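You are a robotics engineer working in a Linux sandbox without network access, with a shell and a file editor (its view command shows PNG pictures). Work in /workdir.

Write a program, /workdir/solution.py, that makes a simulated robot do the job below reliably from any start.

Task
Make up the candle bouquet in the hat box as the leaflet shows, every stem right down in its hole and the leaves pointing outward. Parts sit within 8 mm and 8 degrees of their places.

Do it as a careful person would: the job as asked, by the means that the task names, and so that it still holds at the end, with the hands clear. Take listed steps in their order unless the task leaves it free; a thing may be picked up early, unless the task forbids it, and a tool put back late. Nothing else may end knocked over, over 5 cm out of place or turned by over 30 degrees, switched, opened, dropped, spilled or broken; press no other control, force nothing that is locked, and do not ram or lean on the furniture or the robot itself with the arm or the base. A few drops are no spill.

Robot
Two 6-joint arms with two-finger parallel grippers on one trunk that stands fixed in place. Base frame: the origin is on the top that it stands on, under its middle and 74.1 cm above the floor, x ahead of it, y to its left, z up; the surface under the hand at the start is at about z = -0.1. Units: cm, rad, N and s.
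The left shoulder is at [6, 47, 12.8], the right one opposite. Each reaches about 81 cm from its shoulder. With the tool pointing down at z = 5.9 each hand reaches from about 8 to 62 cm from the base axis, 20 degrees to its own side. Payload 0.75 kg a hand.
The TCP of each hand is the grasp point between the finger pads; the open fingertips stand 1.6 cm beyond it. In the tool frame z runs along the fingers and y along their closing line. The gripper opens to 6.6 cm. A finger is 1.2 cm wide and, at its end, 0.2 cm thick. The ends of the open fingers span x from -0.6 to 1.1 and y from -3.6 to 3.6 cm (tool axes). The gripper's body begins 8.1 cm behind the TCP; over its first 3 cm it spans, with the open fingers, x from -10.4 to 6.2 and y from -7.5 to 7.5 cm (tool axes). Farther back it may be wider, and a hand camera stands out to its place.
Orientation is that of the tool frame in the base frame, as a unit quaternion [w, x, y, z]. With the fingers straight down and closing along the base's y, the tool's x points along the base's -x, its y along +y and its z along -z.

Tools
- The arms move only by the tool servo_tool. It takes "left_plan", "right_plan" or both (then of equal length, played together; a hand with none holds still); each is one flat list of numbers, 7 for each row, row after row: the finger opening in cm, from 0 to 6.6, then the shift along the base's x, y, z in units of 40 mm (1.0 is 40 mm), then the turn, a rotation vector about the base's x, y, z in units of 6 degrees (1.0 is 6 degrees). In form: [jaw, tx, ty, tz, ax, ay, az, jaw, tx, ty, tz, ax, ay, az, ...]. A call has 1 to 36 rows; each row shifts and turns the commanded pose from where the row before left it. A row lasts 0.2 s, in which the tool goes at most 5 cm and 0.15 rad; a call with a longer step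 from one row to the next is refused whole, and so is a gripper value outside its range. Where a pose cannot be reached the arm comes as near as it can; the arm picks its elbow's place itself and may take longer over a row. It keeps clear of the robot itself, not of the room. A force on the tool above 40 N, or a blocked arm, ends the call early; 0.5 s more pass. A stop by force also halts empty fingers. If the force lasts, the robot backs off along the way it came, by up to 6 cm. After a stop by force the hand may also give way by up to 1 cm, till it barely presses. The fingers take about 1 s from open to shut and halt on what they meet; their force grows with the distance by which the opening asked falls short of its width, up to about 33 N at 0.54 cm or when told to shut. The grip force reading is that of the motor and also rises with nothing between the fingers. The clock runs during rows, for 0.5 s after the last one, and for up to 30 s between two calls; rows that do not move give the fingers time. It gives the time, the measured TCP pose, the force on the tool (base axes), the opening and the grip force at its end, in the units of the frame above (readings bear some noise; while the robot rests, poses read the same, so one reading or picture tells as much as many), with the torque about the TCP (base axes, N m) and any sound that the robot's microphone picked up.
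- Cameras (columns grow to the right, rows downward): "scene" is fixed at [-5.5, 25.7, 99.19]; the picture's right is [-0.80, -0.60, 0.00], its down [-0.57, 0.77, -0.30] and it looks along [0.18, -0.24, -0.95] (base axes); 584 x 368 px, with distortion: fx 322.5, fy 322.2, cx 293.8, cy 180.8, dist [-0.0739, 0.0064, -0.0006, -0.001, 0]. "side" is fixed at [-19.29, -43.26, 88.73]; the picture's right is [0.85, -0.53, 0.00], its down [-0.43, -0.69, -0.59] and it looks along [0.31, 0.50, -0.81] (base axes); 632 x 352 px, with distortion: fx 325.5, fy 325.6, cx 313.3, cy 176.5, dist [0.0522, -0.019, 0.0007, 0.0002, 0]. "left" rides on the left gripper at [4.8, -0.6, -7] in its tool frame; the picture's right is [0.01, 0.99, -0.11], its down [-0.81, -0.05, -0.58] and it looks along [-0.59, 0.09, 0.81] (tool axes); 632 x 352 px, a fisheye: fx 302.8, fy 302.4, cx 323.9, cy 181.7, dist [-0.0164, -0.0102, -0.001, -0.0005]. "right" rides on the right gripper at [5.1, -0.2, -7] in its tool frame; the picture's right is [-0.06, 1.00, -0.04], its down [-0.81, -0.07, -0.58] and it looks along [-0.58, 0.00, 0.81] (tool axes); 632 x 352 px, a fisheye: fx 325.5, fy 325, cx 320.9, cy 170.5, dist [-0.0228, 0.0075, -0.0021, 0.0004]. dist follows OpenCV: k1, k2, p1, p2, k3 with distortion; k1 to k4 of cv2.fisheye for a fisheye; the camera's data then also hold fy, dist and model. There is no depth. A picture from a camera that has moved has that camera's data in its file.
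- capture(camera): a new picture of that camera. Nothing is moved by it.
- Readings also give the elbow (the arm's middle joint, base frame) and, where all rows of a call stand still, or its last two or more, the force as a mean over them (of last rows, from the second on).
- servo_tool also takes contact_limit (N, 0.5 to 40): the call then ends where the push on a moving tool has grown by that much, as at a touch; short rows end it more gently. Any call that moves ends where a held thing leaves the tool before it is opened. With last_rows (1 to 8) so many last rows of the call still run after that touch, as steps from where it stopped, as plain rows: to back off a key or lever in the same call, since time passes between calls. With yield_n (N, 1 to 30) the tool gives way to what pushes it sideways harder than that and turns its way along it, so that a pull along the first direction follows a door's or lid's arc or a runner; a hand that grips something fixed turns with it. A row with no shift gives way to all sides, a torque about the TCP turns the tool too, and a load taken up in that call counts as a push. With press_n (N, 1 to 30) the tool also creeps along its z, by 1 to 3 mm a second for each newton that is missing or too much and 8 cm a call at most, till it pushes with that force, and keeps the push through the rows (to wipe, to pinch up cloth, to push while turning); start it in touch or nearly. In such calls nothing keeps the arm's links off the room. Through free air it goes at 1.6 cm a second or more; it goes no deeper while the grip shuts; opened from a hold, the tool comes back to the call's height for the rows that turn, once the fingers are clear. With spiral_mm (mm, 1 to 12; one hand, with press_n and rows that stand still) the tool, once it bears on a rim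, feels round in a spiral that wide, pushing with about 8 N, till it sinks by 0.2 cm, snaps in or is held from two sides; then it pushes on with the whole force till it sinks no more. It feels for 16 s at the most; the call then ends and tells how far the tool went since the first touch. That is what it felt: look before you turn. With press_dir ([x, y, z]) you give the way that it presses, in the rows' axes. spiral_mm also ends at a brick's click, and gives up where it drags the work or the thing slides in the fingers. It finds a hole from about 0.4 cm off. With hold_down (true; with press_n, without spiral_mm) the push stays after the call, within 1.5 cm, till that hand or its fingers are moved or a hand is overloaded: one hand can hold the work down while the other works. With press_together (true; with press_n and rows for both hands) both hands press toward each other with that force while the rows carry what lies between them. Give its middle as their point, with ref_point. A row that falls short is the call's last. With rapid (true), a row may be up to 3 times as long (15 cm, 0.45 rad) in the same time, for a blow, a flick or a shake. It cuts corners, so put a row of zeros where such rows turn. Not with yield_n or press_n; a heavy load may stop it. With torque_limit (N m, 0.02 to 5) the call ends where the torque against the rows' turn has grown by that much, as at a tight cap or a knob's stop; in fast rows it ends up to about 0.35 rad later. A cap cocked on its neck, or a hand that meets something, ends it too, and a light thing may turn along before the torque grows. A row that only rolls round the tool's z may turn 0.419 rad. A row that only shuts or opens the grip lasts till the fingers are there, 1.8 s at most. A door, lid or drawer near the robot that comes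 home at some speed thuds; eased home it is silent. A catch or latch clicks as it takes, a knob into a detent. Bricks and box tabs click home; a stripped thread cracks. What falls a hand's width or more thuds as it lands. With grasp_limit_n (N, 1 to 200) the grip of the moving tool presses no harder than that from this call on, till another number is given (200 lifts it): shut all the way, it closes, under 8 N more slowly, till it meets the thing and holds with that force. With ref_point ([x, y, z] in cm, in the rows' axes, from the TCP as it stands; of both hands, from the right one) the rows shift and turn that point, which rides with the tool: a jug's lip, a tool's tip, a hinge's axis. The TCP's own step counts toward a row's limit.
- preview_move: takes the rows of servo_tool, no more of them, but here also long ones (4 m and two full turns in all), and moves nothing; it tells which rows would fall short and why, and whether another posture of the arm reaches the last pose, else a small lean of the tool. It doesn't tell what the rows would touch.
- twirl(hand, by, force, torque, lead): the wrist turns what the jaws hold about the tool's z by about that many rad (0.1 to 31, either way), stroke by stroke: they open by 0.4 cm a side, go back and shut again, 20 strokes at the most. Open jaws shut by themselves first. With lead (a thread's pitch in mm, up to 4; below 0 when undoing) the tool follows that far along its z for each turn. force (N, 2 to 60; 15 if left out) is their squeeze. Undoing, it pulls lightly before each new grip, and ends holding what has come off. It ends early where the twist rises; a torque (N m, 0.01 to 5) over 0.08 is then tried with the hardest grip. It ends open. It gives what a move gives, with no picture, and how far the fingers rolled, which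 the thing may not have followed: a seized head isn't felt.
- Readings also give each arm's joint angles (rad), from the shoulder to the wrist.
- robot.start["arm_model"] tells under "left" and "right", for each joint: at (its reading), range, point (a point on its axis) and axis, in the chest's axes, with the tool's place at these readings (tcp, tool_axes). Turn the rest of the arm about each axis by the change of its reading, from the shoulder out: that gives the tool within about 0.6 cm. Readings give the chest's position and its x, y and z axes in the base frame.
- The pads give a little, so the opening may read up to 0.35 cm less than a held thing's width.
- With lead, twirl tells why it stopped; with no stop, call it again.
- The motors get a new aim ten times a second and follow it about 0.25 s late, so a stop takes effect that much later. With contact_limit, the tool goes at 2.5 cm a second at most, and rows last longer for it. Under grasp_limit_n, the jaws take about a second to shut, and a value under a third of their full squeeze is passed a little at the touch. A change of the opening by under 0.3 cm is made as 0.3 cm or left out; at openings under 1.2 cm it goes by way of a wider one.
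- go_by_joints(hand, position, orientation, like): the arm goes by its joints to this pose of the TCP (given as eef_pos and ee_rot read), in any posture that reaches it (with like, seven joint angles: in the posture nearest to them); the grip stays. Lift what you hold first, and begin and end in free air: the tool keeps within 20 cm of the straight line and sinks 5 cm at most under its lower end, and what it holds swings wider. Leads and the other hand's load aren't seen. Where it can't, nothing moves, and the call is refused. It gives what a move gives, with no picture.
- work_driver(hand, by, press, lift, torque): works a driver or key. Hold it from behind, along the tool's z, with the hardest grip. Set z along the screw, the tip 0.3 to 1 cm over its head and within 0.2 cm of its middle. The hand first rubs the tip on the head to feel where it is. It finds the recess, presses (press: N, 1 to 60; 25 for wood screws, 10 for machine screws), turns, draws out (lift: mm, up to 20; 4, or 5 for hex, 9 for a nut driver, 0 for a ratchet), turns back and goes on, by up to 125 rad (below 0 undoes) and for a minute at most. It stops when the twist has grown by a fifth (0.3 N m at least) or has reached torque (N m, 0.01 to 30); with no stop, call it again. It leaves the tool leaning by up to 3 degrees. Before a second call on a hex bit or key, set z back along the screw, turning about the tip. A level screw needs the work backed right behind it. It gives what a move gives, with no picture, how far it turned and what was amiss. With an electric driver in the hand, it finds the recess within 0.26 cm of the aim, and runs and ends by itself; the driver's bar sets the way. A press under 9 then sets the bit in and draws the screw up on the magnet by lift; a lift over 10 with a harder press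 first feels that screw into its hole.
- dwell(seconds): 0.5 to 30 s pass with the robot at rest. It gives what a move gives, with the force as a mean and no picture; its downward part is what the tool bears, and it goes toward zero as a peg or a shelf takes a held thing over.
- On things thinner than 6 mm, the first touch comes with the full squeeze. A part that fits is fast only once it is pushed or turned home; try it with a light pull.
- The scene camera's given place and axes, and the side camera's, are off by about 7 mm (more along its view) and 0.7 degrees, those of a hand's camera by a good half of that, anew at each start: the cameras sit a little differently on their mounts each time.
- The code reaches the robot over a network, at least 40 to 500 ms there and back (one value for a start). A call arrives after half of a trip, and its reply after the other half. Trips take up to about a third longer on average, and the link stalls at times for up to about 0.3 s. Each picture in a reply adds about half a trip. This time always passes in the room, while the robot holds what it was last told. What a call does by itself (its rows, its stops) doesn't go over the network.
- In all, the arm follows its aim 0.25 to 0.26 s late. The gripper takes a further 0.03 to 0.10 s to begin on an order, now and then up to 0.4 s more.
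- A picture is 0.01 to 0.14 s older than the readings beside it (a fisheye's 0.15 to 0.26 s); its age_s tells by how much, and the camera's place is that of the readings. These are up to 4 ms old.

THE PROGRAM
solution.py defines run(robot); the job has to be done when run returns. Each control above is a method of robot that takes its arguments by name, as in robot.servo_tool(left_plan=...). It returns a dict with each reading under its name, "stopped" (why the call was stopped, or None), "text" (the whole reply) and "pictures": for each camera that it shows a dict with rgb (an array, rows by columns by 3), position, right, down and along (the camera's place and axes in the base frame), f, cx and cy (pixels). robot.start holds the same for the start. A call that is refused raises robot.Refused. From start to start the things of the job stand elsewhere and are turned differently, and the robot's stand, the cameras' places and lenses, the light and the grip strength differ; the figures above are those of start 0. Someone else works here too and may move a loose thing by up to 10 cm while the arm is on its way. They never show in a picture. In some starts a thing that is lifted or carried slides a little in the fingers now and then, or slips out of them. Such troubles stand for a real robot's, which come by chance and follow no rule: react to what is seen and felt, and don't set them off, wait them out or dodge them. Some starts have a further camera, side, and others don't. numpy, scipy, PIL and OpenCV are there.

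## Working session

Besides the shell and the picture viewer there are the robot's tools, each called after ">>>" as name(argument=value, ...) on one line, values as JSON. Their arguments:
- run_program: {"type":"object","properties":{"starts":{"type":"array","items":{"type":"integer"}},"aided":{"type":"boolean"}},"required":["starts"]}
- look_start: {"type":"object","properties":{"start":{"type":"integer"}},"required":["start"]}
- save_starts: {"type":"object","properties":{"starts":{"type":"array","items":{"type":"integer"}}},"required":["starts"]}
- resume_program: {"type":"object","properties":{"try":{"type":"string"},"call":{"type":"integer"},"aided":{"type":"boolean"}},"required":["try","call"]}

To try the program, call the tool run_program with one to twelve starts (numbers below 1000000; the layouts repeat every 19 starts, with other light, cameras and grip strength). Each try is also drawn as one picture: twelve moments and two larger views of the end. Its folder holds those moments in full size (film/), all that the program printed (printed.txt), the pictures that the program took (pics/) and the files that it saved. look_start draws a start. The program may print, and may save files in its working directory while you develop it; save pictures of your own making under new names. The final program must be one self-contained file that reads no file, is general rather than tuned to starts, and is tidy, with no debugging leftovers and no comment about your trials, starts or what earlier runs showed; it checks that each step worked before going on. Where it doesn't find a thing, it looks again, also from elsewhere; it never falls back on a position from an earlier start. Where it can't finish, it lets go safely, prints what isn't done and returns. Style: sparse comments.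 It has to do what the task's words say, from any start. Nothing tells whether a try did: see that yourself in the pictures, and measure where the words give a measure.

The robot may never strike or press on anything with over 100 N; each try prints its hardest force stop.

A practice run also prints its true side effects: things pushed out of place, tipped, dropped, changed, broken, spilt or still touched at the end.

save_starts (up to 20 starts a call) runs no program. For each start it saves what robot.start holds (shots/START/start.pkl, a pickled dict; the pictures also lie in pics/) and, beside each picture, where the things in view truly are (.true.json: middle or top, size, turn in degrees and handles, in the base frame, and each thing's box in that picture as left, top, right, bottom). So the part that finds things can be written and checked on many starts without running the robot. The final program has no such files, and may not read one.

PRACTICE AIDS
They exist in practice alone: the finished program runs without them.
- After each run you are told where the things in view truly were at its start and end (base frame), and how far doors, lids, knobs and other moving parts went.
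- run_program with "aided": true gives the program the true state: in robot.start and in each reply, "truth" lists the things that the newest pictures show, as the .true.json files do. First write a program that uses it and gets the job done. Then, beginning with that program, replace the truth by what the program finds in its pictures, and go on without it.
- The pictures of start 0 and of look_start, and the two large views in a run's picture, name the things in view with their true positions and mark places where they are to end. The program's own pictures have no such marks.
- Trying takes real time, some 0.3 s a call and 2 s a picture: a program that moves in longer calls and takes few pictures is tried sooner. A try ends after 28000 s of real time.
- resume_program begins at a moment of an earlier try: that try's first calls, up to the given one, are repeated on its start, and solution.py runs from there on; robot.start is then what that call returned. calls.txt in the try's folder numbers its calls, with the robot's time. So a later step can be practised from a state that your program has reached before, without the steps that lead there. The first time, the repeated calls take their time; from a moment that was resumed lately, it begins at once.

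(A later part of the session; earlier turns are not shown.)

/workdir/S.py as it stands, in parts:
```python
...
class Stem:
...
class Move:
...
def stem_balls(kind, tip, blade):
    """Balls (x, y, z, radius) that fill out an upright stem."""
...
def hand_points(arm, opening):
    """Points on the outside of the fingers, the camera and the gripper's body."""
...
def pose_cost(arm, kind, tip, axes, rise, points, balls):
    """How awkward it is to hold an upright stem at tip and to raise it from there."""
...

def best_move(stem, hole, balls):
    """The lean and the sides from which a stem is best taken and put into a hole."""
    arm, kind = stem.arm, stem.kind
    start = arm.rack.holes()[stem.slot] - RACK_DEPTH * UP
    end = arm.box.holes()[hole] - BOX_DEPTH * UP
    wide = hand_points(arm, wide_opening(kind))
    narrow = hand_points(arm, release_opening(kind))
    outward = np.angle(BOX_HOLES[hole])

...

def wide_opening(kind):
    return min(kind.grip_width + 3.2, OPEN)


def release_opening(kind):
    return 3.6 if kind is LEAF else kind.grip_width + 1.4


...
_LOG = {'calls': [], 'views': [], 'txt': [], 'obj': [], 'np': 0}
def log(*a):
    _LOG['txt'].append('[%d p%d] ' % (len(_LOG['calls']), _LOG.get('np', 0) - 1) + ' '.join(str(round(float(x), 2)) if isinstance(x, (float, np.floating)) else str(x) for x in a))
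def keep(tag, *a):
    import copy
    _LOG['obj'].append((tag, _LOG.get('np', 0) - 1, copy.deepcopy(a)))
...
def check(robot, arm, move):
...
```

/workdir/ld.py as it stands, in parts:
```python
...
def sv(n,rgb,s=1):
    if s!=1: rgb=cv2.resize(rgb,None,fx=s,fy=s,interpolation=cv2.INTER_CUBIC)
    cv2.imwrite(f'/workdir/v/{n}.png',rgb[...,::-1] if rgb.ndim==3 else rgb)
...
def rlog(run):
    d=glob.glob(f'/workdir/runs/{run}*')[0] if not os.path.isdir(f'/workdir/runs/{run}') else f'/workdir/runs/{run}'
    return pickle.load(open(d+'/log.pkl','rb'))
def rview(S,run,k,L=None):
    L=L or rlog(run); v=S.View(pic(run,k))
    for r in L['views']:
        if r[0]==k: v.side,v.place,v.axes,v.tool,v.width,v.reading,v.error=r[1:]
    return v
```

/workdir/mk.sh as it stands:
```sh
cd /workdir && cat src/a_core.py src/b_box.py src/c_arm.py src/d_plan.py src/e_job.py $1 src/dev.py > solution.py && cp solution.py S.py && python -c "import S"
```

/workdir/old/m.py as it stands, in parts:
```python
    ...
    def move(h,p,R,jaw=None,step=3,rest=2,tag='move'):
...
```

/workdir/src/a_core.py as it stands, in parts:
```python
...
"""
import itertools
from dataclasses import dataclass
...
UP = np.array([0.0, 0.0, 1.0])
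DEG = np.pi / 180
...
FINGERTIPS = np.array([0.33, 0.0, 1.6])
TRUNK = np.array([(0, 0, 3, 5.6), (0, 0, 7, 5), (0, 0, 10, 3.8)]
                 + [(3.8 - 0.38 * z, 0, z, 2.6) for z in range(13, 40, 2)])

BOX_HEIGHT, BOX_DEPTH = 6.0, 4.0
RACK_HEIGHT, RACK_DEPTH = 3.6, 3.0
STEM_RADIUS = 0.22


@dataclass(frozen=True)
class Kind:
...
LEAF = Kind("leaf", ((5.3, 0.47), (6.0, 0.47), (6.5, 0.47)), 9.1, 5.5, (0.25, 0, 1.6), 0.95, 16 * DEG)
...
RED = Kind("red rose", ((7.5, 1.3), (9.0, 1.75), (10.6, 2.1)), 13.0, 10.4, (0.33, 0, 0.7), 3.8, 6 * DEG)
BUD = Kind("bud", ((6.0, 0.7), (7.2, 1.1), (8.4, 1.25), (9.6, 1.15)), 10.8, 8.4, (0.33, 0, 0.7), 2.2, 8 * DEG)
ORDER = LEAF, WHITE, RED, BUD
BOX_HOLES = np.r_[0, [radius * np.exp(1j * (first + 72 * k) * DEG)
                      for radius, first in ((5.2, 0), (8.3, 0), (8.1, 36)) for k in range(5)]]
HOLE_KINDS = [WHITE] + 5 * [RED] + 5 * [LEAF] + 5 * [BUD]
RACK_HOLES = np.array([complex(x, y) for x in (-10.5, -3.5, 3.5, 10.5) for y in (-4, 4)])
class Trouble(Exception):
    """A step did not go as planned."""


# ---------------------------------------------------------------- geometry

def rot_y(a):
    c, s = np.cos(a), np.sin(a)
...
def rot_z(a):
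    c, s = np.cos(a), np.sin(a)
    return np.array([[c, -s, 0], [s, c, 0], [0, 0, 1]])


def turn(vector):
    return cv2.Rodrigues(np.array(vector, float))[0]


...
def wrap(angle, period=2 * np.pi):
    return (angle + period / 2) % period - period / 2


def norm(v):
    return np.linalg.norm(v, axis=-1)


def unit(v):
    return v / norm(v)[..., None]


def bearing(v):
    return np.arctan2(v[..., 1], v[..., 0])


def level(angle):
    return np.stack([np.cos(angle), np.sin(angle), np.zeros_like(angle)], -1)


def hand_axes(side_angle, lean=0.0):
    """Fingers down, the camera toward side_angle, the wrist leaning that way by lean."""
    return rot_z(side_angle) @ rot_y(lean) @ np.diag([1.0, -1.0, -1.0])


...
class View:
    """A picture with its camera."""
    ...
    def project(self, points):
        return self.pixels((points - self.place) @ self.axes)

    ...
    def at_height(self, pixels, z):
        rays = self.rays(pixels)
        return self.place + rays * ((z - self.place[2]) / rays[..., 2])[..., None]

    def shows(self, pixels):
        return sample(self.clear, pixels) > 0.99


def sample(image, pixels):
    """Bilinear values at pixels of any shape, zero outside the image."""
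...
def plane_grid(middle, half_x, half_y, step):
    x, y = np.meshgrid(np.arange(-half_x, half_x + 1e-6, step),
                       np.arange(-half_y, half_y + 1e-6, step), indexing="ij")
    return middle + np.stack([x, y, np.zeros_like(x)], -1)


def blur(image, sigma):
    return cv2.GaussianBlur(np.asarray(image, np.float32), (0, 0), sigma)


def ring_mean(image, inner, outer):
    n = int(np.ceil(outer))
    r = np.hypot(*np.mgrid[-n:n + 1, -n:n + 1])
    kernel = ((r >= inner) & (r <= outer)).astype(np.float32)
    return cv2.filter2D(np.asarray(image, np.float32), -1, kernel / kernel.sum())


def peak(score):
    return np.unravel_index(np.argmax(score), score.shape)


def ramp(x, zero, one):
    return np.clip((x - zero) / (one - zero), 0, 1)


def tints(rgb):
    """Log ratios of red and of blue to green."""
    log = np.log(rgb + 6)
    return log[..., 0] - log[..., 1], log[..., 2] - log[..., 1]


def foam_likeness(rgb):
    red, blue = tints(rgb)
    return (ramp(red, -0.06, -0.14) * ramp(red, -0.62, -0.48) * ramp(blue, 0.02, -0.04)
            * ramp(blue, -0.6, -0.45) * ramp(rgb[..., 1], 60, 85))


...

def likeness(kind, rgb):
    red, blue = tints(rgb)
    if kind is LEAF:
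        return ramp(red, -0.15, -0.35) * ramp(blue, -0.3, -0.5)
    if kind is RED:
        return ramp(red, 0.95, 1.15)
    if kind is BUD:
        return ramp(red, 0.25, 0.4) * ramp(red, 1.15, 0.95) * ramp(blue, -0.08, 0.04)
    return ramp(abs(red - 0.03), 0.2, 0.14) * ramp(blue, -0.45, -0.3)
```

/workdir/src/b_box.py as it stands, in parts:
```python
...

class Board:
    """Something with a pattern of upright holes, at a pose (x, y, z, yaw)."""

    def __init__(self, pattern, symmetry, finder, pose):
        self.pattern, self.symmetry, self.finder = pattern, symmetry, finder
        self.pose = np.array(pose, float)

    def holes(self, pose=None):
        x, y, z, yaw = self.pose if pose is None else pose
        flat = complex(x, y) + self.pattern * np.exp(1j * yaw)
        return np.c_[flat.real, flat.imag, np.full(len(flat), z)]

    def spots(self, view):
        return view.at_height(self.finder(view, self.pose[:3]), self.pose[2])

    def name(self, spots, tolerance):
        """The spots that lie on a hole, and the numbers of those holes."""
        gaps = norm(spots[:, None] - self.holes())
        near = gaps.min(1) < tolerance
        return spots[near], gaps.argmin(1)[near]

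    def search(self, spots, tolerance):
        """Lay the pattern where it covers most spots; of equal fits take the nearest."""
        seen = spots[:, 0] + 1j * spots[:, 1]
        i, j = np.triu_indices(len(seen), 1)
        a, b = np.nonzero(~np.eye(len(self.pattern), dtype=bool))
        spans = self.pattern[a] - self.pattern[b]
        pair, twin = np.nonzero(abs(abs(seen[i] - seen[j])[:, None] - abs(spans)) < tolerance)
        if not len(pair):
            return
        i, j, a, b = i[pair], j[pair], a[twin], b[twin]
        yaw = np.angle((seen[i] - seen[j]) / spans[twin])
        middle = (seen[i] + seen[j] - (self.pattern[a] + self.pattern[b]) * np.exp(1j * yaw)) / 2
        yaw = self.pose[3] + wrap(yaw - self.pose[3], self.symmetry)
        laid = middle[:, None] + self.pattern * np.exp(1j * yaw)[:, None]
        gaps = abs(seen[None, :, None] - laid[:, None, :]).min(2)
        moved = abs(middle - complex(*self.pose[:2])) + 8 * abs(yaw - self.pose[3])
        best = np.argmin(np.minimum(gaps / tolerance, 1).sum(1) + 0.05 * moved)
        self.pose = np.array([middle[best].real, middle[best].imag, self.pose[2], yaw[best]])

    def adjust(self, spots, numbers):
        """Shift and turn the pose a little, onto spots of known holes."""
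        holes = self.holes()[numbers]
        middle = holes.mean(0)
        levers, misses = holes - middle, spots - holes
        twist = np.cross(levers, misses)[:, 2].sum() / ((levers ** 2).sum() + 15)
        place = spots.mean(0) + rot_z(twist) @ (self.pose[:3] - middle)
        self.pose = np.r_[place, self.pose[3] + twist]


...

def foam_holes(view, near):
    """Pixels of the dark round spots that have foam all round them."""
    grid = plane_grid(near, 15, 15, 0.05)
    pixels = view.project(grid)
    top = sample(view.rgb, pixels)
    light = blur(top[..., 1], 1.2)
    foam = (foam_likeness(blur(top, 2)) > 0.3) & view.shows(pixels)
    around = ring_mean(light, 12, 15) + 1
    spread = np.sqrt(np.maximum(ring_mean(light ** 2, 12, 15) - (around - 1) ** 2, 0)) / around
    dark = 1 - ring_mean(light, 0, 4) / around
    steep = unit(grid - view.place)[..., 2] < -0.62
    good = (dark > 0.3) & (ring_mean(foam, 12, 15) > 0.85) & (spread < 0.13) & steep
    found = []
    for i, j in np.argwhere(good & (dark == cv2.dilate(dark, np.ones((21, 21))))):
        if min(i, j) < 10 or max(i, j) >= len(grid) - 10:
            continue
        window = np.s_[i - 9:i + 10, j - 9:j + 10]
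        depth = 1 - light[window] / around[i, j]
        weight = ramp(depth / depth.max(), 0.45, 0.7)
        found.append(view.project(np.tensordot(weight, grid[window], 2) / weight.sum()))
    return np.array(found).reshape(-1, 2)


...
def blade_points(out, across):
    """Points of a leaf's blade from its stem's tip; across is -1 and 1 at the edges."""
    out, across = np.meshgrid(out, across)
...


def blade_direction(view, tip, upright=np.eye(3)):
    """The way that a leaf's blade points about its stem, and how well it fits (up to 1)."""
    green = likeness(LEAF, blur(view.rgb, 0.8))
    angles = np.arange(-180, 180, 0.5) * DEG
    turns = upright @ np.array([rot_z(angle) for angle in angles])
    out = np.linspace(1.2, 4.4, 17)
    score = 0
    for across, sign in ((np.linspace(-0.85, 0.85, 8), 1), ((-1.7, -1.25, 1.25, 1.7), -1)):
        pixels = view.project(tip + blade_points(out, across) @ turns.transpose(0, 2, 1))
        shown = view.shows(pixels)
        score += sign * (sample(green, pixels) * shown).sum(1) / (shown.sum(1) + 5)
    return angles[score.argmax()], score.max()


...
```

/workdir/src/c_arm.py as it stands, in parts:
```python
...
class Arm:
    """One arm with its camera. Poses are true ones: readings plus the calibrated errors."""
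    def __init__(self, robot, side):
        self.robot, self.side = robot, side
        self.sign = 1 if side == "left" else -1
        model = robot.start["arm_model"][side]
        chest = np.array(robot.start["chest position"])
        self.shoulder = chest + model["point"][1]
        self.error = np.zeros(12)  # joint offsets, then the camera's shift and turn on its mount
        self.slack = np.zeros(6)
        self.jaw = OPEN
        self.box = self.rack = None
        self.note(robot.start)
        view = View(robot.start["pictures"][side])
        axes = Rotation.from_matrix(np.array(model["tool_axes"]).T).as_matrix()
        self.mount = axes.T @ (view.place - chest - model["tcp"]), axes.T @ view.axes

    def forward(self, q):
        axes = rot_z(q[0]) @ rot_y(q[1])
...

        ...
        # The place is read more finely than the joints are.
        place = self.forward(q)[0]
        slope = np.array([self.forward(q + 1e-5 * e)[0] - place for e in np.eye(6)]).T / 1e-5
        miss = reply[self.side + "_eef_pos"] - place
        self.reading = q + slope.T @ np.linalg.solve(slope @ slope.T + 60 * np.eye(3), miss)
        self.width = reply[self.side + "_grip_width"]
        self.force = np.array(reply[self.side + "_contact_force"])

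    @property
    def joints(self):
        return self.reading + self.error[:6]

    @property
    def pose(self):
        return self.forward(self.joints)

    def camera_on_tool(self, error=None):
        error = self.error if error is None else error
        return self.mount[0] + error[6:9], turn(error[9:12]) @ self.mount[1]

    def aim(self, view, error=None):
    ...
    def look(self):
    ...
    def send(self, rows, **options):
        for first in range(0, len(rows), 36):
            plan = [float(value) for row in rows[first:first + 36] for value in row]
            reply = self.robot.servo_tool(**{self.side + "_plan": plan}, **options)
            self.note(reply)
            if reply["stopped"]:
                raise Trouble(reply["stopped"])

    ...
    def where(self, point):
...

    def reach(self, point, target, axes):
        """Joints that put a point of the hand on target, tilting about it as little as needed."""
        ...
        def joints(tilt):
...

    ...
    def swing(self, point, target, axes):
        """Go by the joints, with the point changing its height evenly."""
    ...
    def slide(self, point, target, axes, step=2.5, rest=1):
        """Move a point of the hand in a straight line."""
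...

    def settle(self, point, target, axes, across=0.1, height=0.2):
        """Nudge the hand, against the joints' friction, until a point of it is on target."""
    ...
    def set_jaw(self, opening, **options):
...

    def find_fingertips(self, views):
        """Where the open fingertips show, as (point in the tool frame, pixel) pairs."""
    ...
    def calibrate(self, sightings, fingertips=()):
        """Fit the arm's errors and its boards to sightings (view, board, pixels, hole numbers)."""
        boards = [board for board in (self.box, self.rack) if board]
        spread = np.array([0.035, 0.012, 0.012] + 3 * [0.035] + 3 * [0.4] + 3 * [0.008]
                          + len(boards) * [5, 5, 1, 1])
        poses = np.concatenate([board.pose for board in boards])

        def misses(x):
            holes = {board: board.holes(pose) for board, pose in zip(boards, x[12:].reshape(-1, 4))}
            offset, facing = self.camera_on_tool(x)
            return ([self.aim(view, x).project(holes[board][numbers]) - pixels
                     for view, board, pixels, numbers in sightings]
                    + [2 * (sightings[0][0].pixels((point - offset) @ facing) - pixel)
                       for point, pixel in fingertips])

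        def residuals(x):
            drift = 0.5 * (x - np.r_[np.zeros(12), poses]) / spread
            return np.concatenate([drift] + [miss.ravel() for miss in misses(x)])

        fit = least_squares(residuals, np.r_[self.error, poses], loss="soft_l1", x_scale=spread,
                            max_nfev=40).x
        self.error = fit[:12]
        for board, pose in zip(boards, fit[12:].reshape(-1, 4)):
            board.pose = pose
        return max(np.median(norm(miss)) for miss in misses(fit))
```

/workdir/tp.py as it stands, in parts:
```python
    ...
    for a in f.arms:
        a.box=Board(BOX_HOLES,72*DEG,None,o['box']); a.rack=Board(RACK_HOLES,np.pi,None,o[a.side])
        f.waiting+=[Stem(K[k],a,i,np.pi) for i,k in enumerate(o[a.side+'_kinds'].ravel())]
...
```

```bash
cd /workdir && python - <<'EOF'
s=open('src/a_core.py').read()
s=s.replace("BOX_HEIGHT, BOX_DEPTH = 6.0, 4.0","BOX_HEIGHT, BOX_DEPTH = 6.1, 3.4")
s=s[:s.index('def likeness')]+'''def greenness(rgb):
    return ramp(np.maximum(*tints(rgb)), -0.05, -0.55)


def petal_likeness(kind, rgb):
    blush = np.mean(tints(rgb), 0)
    if kind is RED:
        return ramp(blush, 0.3, 0.9)
    if kind is BUD:
        return ramp(blush, 0.0, 0.25) - ramp(blush, 0.4, 0.9)
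    return 0.3 * ramp(abs(blush + 0.08), 0.3, 0.15)
'''
open('src/a_core.py','w').write(s)

s=open('src/b_box.py').read()
a=s.index('class Board'); b=s.index('def foam_holes')
s=s[:a]+'''class Board:
    """Something with a pattern of upright holes, at a pose (x, y, z, yaw)."""

    def __init__(self, pattern, finder, pose, covered=()):
        self.pattern, self.finder, self.covered = pattern, finder, covered
        self.pose = np.array(pose, float)

    def holes(self, pose=None):
        x, y, z, yaw = self.pose if pose is None else pose
        flat = complex(x, y) + self.pattern * np.exp(1j * yaw)
        return np.c_[flat.real, flat.imag, np.full(len(flat), z)]

    def showing(self):
        return np.array([n for n in range(len(self.pattern)) if n not in self.covered], int)

    def spots(self, view):
        return view.at_height(self.finder(view, self.pose[:3]), self.pose[2])

    def name(self, spots, tolerance):
        """The spots that lie on a hole, and the numbers of those holes."""
        numbers = self.showing()
        spot, hole = np.nonzero(norm(spots[:, None] - self.holes()[numbers]) < tolerance)
        return spots[spot], numbers[hole]

    def search(self, spots, middle, doubt):
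        """Lay the pattern over the spots, near a middle that is known to within doubt."""
        if not len(spots):
            self.pose[:2] = middle[:2]
            return
        seen = spots[:, 0] + 1j * spots[:, 1]
        fits = []
        for twist in np.arange(-90, 90, 1.5) * DEG:
            pattern = self.pattern[self.showing()] * np.exp(1j * (self.pose[3] + twist))
            middles = seen[:, None] - pattern
            tried = middles.ravel()
            gaps = abs(middles - tried[:, None, None]).min(2)
            cost = (np.minimum(gaps / 0.8, 1).sum(1) + 0.5 * abs(twist)
                    + (abs(tried - complex(*middle[:2])) / doubt) ** 2)
            best = tried[cost.argmin()]
            fits.append((cost.min(), best.real, best.imag, self.pose[2], self.pose[3] + twist))
        self.pose = np.array(min(fits)[1:])

    def adjust(self, spots, numbers):
        """Shift and turn the pose a little, onto spots of known holes."""
        holes = self.holes()[numbers]
        middle = holes.mean(0)
        levers, misses = holes - middle, spots - holes
        twist = np.cross(levers, misses)[:, 2].sum() / ((levers ** 2).sum() + 15)
        place = spots.mean(0) + rot_z(twist) @ (self.pose[:3] - middle)
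        self.pose = np.r_[place, self.pose[3] + twist]

    def track(self, view):
        """Follow a small shift. Gives the holes seen, by number; none if the board isn't there."""
        all_spots = self.spots(view)
        spots, numbers = self.name(all_spots, 1.0)
        log('   track', len(all_spots), numbers, (spots - self.holes()[numbers])[:, :2].mean(0) if len(spots) else '')
        if len(spots) <= len(all_spots) / 2:
            return {}
        self.adjust(spots, numbers)
        return dict(zip(numbers, spots))


def spot_box(views, z):
    """The middle of the green disc, or None."""
    grid = plane_grid(np.array([18.0, 0.0, z]), 30, 36, 0.25)
    foam = np.mean([foam_likeness(sample(blur(view.rgb, 0.8), view.project(grid)))
                    * view.shows(view.project(grid)) for view in views], 0)
    score = ring_mean(foam, 0, 38) - 0.5 * ring_mean(foam, 40, 48)
    best = peak(score)
    log('   spot', grid[best], score[best])
    return grid[best] if score[best] > 0.08 else None


'''+s[b:]
s=s[:s.index('def blade_direction')]+'''def blade_direction(view, tip, near=0.0, within=np.pi):
    """The way that an upright leaf's blade points, and how well it fits (up to 1)."""
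    green = greenness(blur(view.rgb, 0.8))
    angles = near + np.arange(-within, within, 0.5 * DEG)
    turns = np.array([rot_z(angle).T for angle in angles])
    out = np.linspace(1.2, 4.4, 17)
    score = 0
    for across, sign in (((-0.9, -0.7, -0.4, 0.4, 0.7, 0.9), 1), ((-1.6, -1.3, -1.1, 1.1, 1.3, 1.6), -1)):
        pixels = view.project(tip + blade_points(out, across) @ turns)
        shown = view.shows(pixels)
        score += sign * ((sample(green, pixels) - 0.4) * shown).sum(1) / (shown.sum(1) + 10)
    return angles[score.argmax()], score.max()


def presence(views, kind, tip):
    """How well the pictures show an upright stem of this kind at tip (up to 1)."""
    height, radius = max(kind.head, key=lambda ring: ring[1])
    scores = []
    for view in views:
        pixels = view.project(plane_grid(tip + height * UP, radius / 2, radius / 2, radius / 8))
        shown = view.shows(pixels)
        if shown.mean() > 0.7 and kind is LEAF:
            scores.append(blade_direction(view, tip)[1])
        elif shown.mean() > 0.7:
            scores.append(petal_likeness(kind, sample(blur(view.rgb, 1.0), pixels[shown])).mean())
    return np.median(scores) if scores else 0.0


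def find_tip(view, kind, expected):
    """The tip of the held stem in the tool frame, seen against the foam, or None."""
    place, axes = view.tool
    grip = place + axes @ kind.grip_point
    length = norm(expected - kind.grip_point)
    light = np.log(blur(view.rgb[..., 0] + view.rgb[..., 2], 0.7) + 20)
    clear = view.clear.copy()
    for height, radius in kind.head:
        middle = expected + height * unit(kind.grip_point - expected)
        ring = middle + (radius + 0.2) * level(np.linspace(0, 2 * np.pi, 24))
        cv2.fillConvexPoly(clear, view.project(place + ring @ axes.T).round().astype(np.int32), 0)

    def edge(points, outward):
        """The rise in brightness across the stem's outline, and where it can be seen."""
        inner, outer = (view.project(points + r * outward) for r in (0.12, 0.33))
        shown = np.minimum(sample(clear, inner), sample(clear, outer)) > 0.99
        return np.clip(sample(light, outer) - sample(light, inner), 0, 1.2), shown

    offsets = plane_grid(np.zeros(3), 3.0, 3.0, 0.05)
    along = unit(place + axes @ expected + offsets - grip)[:, :, None]
    tips = grip + length * along
    ray = unit(tips - view.place)
    side = unit(np.cross(ray, along))
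    shaft = tips - np.linspace(0.25, 0.6 * kind.head[0][0], 12)[:, None] * along
    (left, left_shown), (right, right_shown) = edge(shaft, side), edge(shaft, -side)
    shown = left_shown & right_shown
    flanks = ((np.sqrt(np.minimum(left, right)) * shown).sum(2) / np.maximum(shown.sum(2), 3)) ** 2
    fan = np.linspace(-60, 60, 5)[:, None] * DEG
    end, shown = edge(tips - STEM_RADIUS * along, np.cos(fan) * np.cross(side, ray) + np.sin(fan) * side)
    score = flanks ** 0.7 * np.where(shown, end, 0.8 * flanks[..., None]).mean(2) ** 0.3
    best = peak(score - 0.08 * norm(offsets))
    log('   tip', score[best], offsets[best] @ axes, view.project(tips[best][0]))
    return (tips[best][0] - place) @ axes if score[best] > 0.25 else None


def shift_in_hand(before, after, kind):
    """By how many pixels the held thing has moved between two pictures."""
    place, axes = before.tool
    x, y = before.project(place + axes @ (kind.grip_point - 0.8 * UP)).round().astype(int)
    half = 12 if kind is LEAF else 28
    first, second = (blur(view.rgb.sum(2), 1.0) for view in (before, after))
    patch = first[y - 40:y + 41, x - half:x + half + 1]
    around = second[y - 80:y + 81, x - half - 15:x + half + 16]
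    match = cv2.matchTemplate(around, patch, cv2.TM_CCOEFF_NORMED)
    log('   shift', np.array(peak(match)) - (40, 15), match.max())
    return norm(np.array(peak(match)) - (40, 15))
'''
open('src/b_box.py','w').write(s)

s=open('src/d_plan.py').read()
a=s.index('def best_move'); b=s.index('def wide_opening')
s=s[:a]+'''def plan_moves(stem, holes, balls):
    """For each hole, the lean and the sides from which a stem is best taken and put in."""
    arm, kind = stem.arm, stem.kind
    wide, narrow = hand_points(arm, wide_opening(kind)), hand_points(arm, release_opening(kind))

    @functools.cache
    def take(side, lean):
        tip = arm.rack.holes()[stem.slot] - RACK_DEPTH * UP
        return pose_cost(arm, kind, tip, hand_axes(arm.rack.pose[3] + side, lean), RACK_DEPTH, wide, balls)

    def put(hole, side, lean):
        tip = arm.box.holes()[hole] - BOX_DEPTH * UP
        return pose_cost(arm, kind, tip, hand_axes(arm.box.pose[3] + side, lean), BOX_DEPTH + 1, narrow, balls)

    def options(hole):
        outward = np.angle(BOX_HOLES[hole])
        sides = np.arange(-180, 180, 15) * DEG
        for extra in np.arange(-4, 17, 2) * DEG:
            lean = kind.lean + extra
            cost = (extra / (3 * DEG if extra < 0 else 5 * DEG)) ** 2
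            if kind is LEAF:
                # The blade is frail, so it has to point out between the fingers.
                for skew in np.arange(-20, 21, 5) * DEG:
                    taken, placed = stem.blade + np.pi + skew, outward + np.pi + skew
                    yield Move(cost + (skew / (10 * DEG)) ** 2 + take(taken, lean) + put(hole, placed, lean),
                               stem, hole, lean, taken, placed)
            else:
                # From outside the bouquet the camera sees the hole past the other flowers.
                taking, taken = min((take(side, lean), side) for side in sides)
                putting, placed = min(
                    (put(hole, outward + side, lean) + (hole > 0) * (side / (30 * DEG)) ** 2, outward + side)
                    for side in sides if hole == 0 or abs(side) < 80 * DEG)
                yield Move(cost + taking + putting, stem, hole, lean, taken, placed)

    return [min(options(hole), key=lambda move: move.cost) for hole in holes]


'''+s[b:]
open('src/d_plan.py','w').write(s)
s=open('src/a_core.py').read().replace("import itertools","import functools\nimport itertools"); open('src/a_core.py','w').write(s)
EOF
cat > src/e_job.py <<'EOF'


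# ---------------------------------------------------------------- the job

def attempt(step, *arguments, tries=3):
    """Do a step, and do it again where it fails."""
    for _ in range(tries - 1):
        try:
            return step(*arguments)
        except Trouble as trouble:
            log('RETRY', step.__name__, trouble)
    return step(*arguments)


class Florist:
    def __init__(self, robot):
        self.robot = robot
        self.arms = [Arm(robot, side) for side in ("left", "right")]
        self.waiting = []
        self.filled = set()
        self.active = None

    # ------------------------------------------------------------ getting about

    def rise(self, arm):
        here = arm.where(arm.lowest)
        if here[2] < CEILING - 0.5:
            arm.slide(arm.lowest, np.r_[here[:2], CEILING], arm.pose[1], 3.5, rest=0)

    def travel(self, arm, target, axes):
        """Bring the lowest point of the hand or of its load to target, over all that stands about."""
        self.call_up(arm)
        self.rise(arm)
        arm.swing(arm.lowest, np.r_[target[:2], max(target[2], CEILING)], axes)
        if target[2] < CEILING:
            arm.slide(arm.lowest, target, axes, 3.0)

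    def park(self, arm):
        self.rise(arm)
        place = np.array([28, 33 * arm.sign, CEILING + 1])
        arm.swing(arm.lowest, place, hand_axes(bearing(arm.shoulder - place) - 0.5 * arm.joints[5]))

    def call_up(self, arm):
        """Only one arm at a time leaves its own side."""
        if self.active not in (None, arm):
            self.park(self.active)
        self.active = arm

    def look_at(self, arm, target, side, lean, distance=17, floor=CEILING):
        """A picture with the target above the fingertips, and beside the load if there is one."""
        self.call_up(arm)
        if floor >= CEILING:
            self.rise(arm)
        ray = unit(np.array([-0.36, 0.0, 1.0] if arm.tip is None else [-0.25, 0.2, 1.0]))
        while True:
            sight = arm.camera_on_tool()[0] + distance * ray
            place, axes = arm.forward(arm.reach(sight, target, hand_axes(side, lean)))
            lowest = place + axes @ arm.lowest
            if lowest[2] >= floor:
                arm.swing(arm.lowest, lowest, axes)
                return arm.look()
            distance += 1

    # ------------------------------------------------------------ finding things

    def overview(self, z):
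        """The middle of the box as the fixed cameras see it, with the arms out of the way."""
        self.call_up(None)
        cameras = [name for name in ("scene", "side") if name in self.robot.start["pictures"]]
        views = [View(self.robot.capture(camera=name)["pictures"][name]) for name in cameras]
        middle = spot_box(views, z)
        if middle is None:
            arm = self.arms[0]
            middle = spot_box([self.look_at(arm, np.array([19, y, z]), np.pi / 2, 10 * DEG, 32)
                               for y in (8, -4)], z)
        if middle is None:
            raise Trouble("the hat box isn't to be seen")
        return middle

    def study_box(self, arm):
        arm.error, arm.rack = np.zeros(12), None
        yaw = next((other.box.pose[3] for other in self.arms if other.rack), 0.0)
        arm.box = box = Board(BOX_HOLES, foam_holes, np.r_[self.overview(BOX_HEIGHT), yaw], self.filled)
        toward = bearing(arm.shoulder - box.pose[:3])
        sightings = []
        for roll, distance, lean in ((0, 26, 0), (0, 31, 20), (1.2, 17, 0), (2.3, 19, -5), (0, 17, 12),
                                     (-2.3, 17, 0), (-1.2, 22, 5), (0, 26, 0)):
            view = self.look_at(arm, box.pose[:3], toward + roll * arm.sign, lean * DEG, distance, 12)
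            spots = box.spots(view)
            if not sightings:
                box.search(spots, box.pose, 5.0)
            spots, numbers = box.name(spots, 1.4)
            if len(spots) < 4:
                box.search(box.spots(view), box.pose, 3.0)
                spots, numbers = box.name(box.spots(view), 1.0)
            if len(spots) < 4:
                raise Trouble("the holes of the box aren't to be seen")
            sightings.append((view, box, view.project(spots), numbers))
            arm.calibrate(sightings)
        return sightings

    def study_rack(self, arm):
        rack, seen = arm.rack, []
        for along, roll, distance, lean in ((0, 0, 34, 0), (-6, 0.3, 28, 0), (6, -0.3, 28, 0),
                                            (3, -1.5, 30, 10), (0, -2.4, 30, 8)):
            side = rack.pose[3] + arm.sign * (np.pi / 2 + roll)
            view = self.look_at(arm, rack.pose[:3] + along * level(rack.pose[3]), side, lean * DEG, distance)
            seen.append((view, rack.spots(view)))
            rack.search(np.vstack([spots for _, spots in seen]), rack.pose, 12.0)
        named = [(view, *rack.name(spots, 0.7)) for view, spots in seen]
        found = np.concatenate([numbers for *_, numbers in named])
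        log('rack', rack.pose, len(found), sum(len(spots) for _, spots in seen), len(set(found)))
        if len(set(found)) < 7 or len(found) < 0.8 * sum(len(spots) for _, spots in seen):
            raise Trouble("the holes of the rack aren't to be seen")
        return [(view, rack, view.project(spots), numbers) for view, spots, numbers in named if len(spots)]

    def calibrate(self, arm):
        at_box = self.study_box(arm)
        fingertips = arm.find_fingertips([view for view, *_ in at_box])
        arm.calibrate(at_box, fingertips)
        halfway = (arm.shoulder[:2] + arm.box.pose[:2]) / 2
        arm.rack = Board(RACK_HOLES, wood_holes, (*halfway, arm.box.pose[2] - BOX_HEIGHT + RACK_HEIGHT, 0))
        at_rack = self.study_rack(arm)
        arm.calibrate(at_box + at_rack, fingertips)
        log('CAL', arm.side, arm.box.pose, arm.rack.pose, arm.error[:6] / DEG, arm.error[6:9], arm.error[9:] / DEG)
        keep('cal', arm.side, arm.error, arm.box.pose, arm.rack.pose, fingertips)
        return [view for view, *_ in at_rack]

    def take_stock(self):
        """Find out which stem stands in which slot."""
        slots = []
        for arm in self.arms:
            views = attempt(self.calibrate, arm, tries=4)
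            slots += [(arm, slot, hole - RACK_DEPTH * UP, views) for slot, hole in enumerate(arm.rack.holes())]
        scores = [{kind: presence(views, kind, tip) for kind in ORDER} for *_, tip, views in slots]
        table = np.array([[score[kind] for kind in HOLE_KINDS] for score in scores])
        rows, columns = linear_sum_assignment(-table)
        log('stock', ' '.join('%s%.2f' % (HOLE_KINDS[c].name[0], table[r, c]) for r, c in zip(rows, columns)))
        if table[rows, columns].min() < 0.12:
            raise Trouble("not all the stems are to be seen in the racks")
        for (arm, slot, tip, views), column in zip(slots, columns):
            blade = max((blade_direction(view, tip) for view in views), key=lambda fit: fit[1])[0]
            self.waiting.append(Stem(HOLE_KINDS[column], arm, slot, blade - arm.rack.pose[3]))

    def sight_hole(self, arm, hole, side, lean):
        """Make sure from above where a free hole of the box is, wherever the box now stands."""
        box = arm.box
        if hole in box.track(self.look_at(arm, box.holes()[hole], box.pose[3] + side, lean)):
            return
        log('REFIND box')
        box.pose[:3] = middle = self.overview(box.pose[2])
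        outward = box.pose[3] + np.angle(BOX_HOLES[hole])
        views = [self.look_at(arm, middle, bearing(arm.shoulder - middle), 0.0),
                 self.look_at(arm, box.holes()[hole], outward, 5 * DEG)]
        box.search(np.vstack([box.spots(view) for view in views]), middle, 2.0)
        if hole not in box.track(self.look_at(arm, box.holes()[hole], box.pose[3] + side, lean)):
            raise Trouble("the hole in the box isn't to be seen")

    def sight_stem(self, stem, side):
        arm, rack = stem.arm, stem.arm.rack
        view = self.look_at(arm, rack.holes()[stem.slot], rack.pose[3] + side, 5 * DEG)
        seen = rack.track(view)
        there = presence([view], stem.kind, rack.holes()[stem.slot] - RACK_DEPTH * UP)
        log('   there', there)
        if not seen or there < 0.1:
            self.study_rack(arm)
            raise Trouble("a %s isn't in its slot" % stem.kind.name)

    # ------------------------------------------------------------ taking and putting

    def take(self, move):
        stem = move.stem
        arm, kind, rack = stem.arm, stem.kind, stem.arm.rack
        arm.jaw = wide_opening(kind)
        self.sight_stem(stem, move.take_side)
        axes = hand_axes(rack.pose[3] + move.take_side, move.lean)
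        grip = rack.holes()[stem.slot] + (kind.grip_height - RACK_DEPTH) * UP
        self.travel(arm, grip + 5 * UP + axes @ (FINGERTIPS - kind.grip_point), axes)
        arm.slide(kind.grip_point, grip + 0.1 * UP, axes, 1.5)
        if not rack.track(arm.look()):
            raise Trouble("the rack isn't where it was")
        foot = rack.holes()[stem.slot] - RACK_DEPTH * UP
        arm.settle(kind.grip_point, foot + kind.grip_height * UP, axes)
        arm.set_jaw(0, grasp_limit_n=SQUEEZE)
        log('   width', arm.width)
        if abs(arm.width - kind.grip_width) > 0.4:
            arm.set_jaw(wide_opening(kind))
            raise Trouble("the fingers didn't close on the %s" % kind.name)
        place, axes = arm.pose
        arm.tip = (foot - place) @ axes
        self.held = arm.look()
        self.waiting.remove(stem)
        arm.slide(arm.tip, foot + (RACK_DEPTH + 1) * UP, axes, 0.8, rest=0)

    def insert(self, move):
        arm, kind, box = move.stem.arm, move.stem.kind, move.stem.arm.box
        self.sight_hole(arm, move.hole, move.put_side, min(move.lean, 8 * DEG))
        side = box.pose[3] + move.put_side
        axes = hand_axes(side, move.lean)
        self.travel(arm, box.holes()[move.hole] + 2 * UP + 1.3 * axes[:, 1] + 0.6 * level(side), axes)
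        view = arm.look()
        seen = box.track(view)
        tip = find_tip(view, kind, arm.tip)
        shift_in_hand(self.held, view, kind)
        keep('tip', kind.name, arm.tip, tip, move.hole, box.pose)
        if not seen or tip is None:
            raise Trouble("the stem's tip or its hole isn't to be seen")
        hole = seen.get(move.hole, box.holes()[move.hole])
        axes = turn(np.cross(axes @ unit(tip - kind.grip_point), -UP)) @ axes
        arm.slide(tip, hole + 1.1 * UP, axes, 0.6, rest=0)
        arm.settle(tip, hole + 1.0 * UP, axes, 0.08, 0.3)
        for depth in (0.6, 1.8, BOX_DEPTH) + (kind is not LEAF) * (4.1,):
            arm.slide(tip, hole - depth * UP, axes, 0.5, rest=0)
            log('   in', depth, arm.where(tip) - hole, arm.force)
            if arm.where(tip)[2] > hole[2] - depth + 0.4:
                break
        if depth < 2:
            arm.slide(tip, hole + 2 * UP, axes, 0.8, rest=0)
            raise Trouble("the stem doesn't go into its hole")
        shift_in_hand(view, arm.look(), kind)

    def release(self, move):
        arm, kind, box = move.stem.arm, move.stem.kind, move.stem.arm.box
        arm.set_jaw(release_opening(kind))
        arm.tip = None
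        self.filled.add(move.hole)
        if kind is LEAF:
            self.point_outward(arm, move.hole)
        arm.slide(FINGERTIPS, arm.where(FINGERTIPS) + 4.5 * UP, arm.pose[1], 1.2)
        arm.look()
        check(self.robot, arm, move)

    def point_outward(self, arm, hole):
        """Turn the leaf that stands between the open fingers until its blade points outward."""
        foot = arm.box.holes()[hole] - BOX_DEPTH * UP
        outward = arm.box.pose[3] + np.angle(BOX_HOLES[hole])
        for _ in range(4):
            blade, fit = blade_direction(arm.look(), foot, outward, 45 * DEG)
            log('   blade', (blade - outward) / DEG, fit)
            if abs(blade - outward) < 3 * DEG or fit < 0.25:
                return
            arm.settle(LEAF.grip_point, foot + LEAF.grip_height * UP, arm.pose[1])
            arm.set_jaw(0, grasp_limit_n=SQUEEZE)
            arm.slide(LEAF.grip_point, foot + (LEAF.grip_height + 0.1) * UP, rot_z(outward - blade) @ arm.pose[1])
            arm.set_jaw(release_opening(LEAF))

    # ------------------------------------------------------------ the order of work

    def obstacles(self, stem):
        arm = stem.arm
        slots, holes = arm.rack.holes() - RACK_DEPTH * UP, arm.box.holes() - BOX_DEPTH * UP
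        return np.vstack(
            [TRUNK]
            + [stem_balls(other.kind, slots[other.slot], arm.rack.pose[3] + other.blade)
               for other in self.waiting if other.arm is arm and other is not stem]
            + [stem_balls(HOLE_KINDS[hole], holes[hole], bearing(holes[hole] - holes[0]))
               for hole in self.filled])

    def next_move(self, kind):
        stems = [stem for stem in self.waiting if stem.kind is kind]
        holes = [hole for hole, wanted in enumerate(HOLE_KINDS)
                 if wanted is kind and hole not in self.filled]
        if not stems or not holes:
            return None
        table = [plan_moves(stem, holes, self.obstacles(stem)) for stem in stems]
        pairs = linear_sum_assignment([[move.cost for move in row] for row in table])
        return min((table[i][j] for i, j in zip(*pairs)),
                   key=lambda move: (move.stem.arm is not self.active, move.cost))

    def work(self):
        for arm in self.arms:
            self.park(arm)
        attempt(self.take_stock, tries=2)
        for kind in ORDER:
            while move := self.next_move(kind):
                log('MOVE', kind.name, move.stem.arm.side, 'slot', move.stem.slot, 'hole', move.hole, 'cost', move.cost, wrap(np.array([move.lean, move.take_side, move.put_side - np.angle(BOX_HOLES[move.hole])])) / DEG)
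                attempt(self.take, move)
                attempt(self.insert, move)
                self.release(move)
        self.call_up(None)


def run(robot):
    Florist(robot).work()
EOF
python - <<'EOF'
s=open('/workdir/src/a_core.py').read()
s=s.replace("STEM_RADIUS = 0.22\n","STEM_RADIUS = 0.22\nCEILING = 19.0  # above every flower\nSQUEEZE = 25\n")
s=s.replace('''    """A step did not go as planned."""
''','''    """A step did not go as planned."""


class Slipped(Exception):
    """The held stem has left the fingers."""
''')
open('/workdir/src/a_core.py','w').write(s)
s=open('/workdir/src/c_arm.py').read()
s=s.replace("        self.box = self.rack = None\n","        self.box = self.rack = None\n        self.tip = None  # of the held stem, in the tool frame\n")
s=s.replace('''    def camera_on_tool(''','''    @property
    def lowest(self):
        return FINGERTIPS if self.tip is None else self.tip

    def camera_on_tool(''')
s=s.replace('''            if reply["stopped"]:
''','''            if self.tip is not None and self.jaw == 0 and (
                    "left the tool" in (reply["stopped"] or "") or self.width < 0.25):
                raise Slipped
            if reply["stopped"]:
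''')
s=s.replace('''        self.error = fit[:12]
''','''        worst = max(np.median(norm(miss)) for miss in misses(fit))
        log('   fit', len(sightings[-1][2]), fit[12:16], worst)
        if worst > 1.6:
            raise Trouble("the pictures of the holes don't agree")
        self.error = fit[:12]
''').replace('''        return max(np.median(norm(miss)) for miss in misses(fit))
''','')
open('/workdir/src/c_arm.py','w').write(s)
EOF
cd /workdir && sh mk.sh && sed -i 's/Board(BOX_HOLES,72\*DEG,None/Board(BOX_HOLES,None/; s/Board(RACK_HOLES,np.pi,None/Board(RACK_HOLES,None/' tp.py && python tp.py 2 3 4 8 9 12 15 && cat > tt.py <<'EOF'
import sys
from ld import *
import S
from S import *
o=[]
for run in sys.argv[2:]:
    L=rlog(run)
    for tag,k,a in L['obj']:
        if tag!='tip' or a[0][0] not in sys.argv[1]: continue
        v=rview(S,run,k,L); kind=[x for x in ORDER if x.name==a[0]][0]
        tip=find_tip(v,kind,a[1]); P,A=v.tool; s=2
        c=v.project(P+A@np.array(kind.grip_point)); x0=int(c[0])-60
        im=cv2.resize(v.rgb[:100,x0:x0+120].astype(np.uint8),None,fx=s,fy=s,interpolation=cv2.INTER_CUBIC)
        for t,col in ((a[1],(0,0,255)),(tip,(255,255,0))):
            if t is not None: cv2.circle(im,tuple(((v.project(P+A@t)-(x0,0)+.5)*s).astype(int)),2,col,-1)
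        cv2.putText(im,run.split('start')[1]+':%d '%k+S._LOG['txt'][-1].split('tip')[1].split(']')[0][:18],(2,195),0,.42,(255,255,0),1); o.append(im)
sv('a',grid(o,7))
EOF
python tt.py lwrb 011_start0 011_start13
```

```text
2 11.9 bR3>15 c7 l4 s0
3 11.7 lL3>7 c4 l20 s-15 | lL1>6 c3 l18 s-15 | lR0>10 c11 l26 s20 | rL7>1 c9 l14 s45 | bR2>14 c5 l18 s0
4 11.7 lR0>10 c18 l32 s20 | rR4>4 c7 l18 s0 | rL4>1 c6 l10 s45 | bR2>14 c8 l20 s0
8 11.9 lR0>7 c13 l28 s20 | rR4>5 c6 l18 s0 | bR2>14 c5 l18 s0
9 11.8 lR0>7 c5 l22 s15 | rL4>4 c5 l10 s-45
12 11.9 lL3>6 c5 l22 s-15 | lL1>10 c6 l22 s-20 | lR0>7 c6 l24 s15
15 11.9 lL3>10 c6 l24 s-15 | lL1>7 c10 l26 s-20
```

View /workdir/v/a.png

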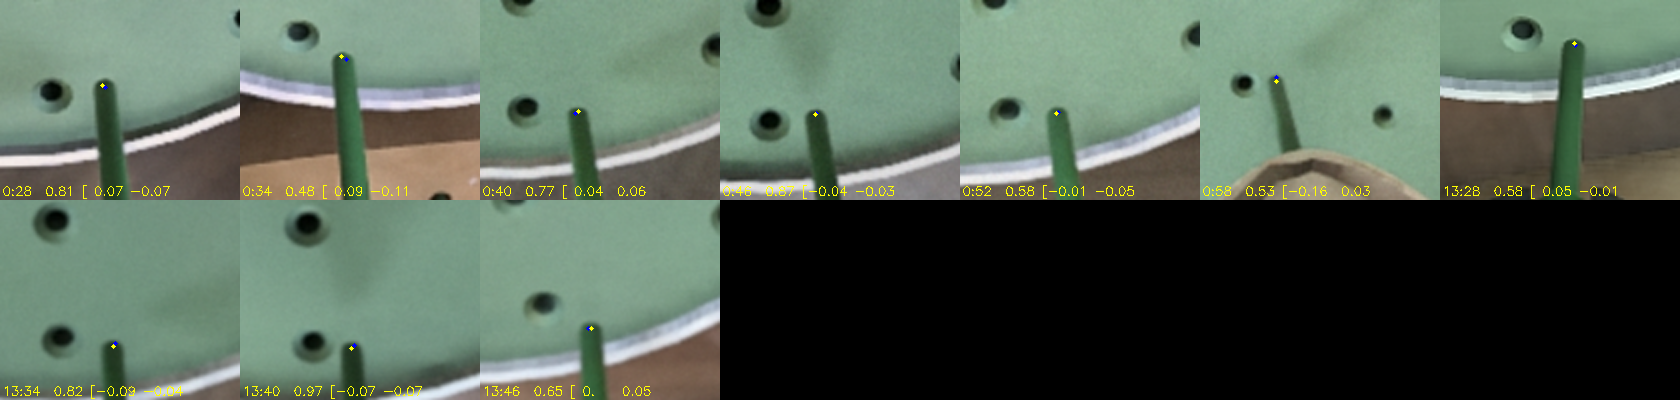

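```bash
cd /workdir && python - <<'EOF'
s=open('src/b_box.py').read()
s=s.replace('''    light = np.log(blur(view.rgb[..., 0] + view.rgb[..., 2], 0.7) + 20)
''','''    red, green, blue = cv2.split(blur(view.rgb, 0.7) + 10)
    light = 1.6 * np.log(red + blue) - np.log(green)  # low on dark green
''')
open('src/b_box.py','w').write(s)
EOF
sh mk.sh
```

```text
(no output)
```

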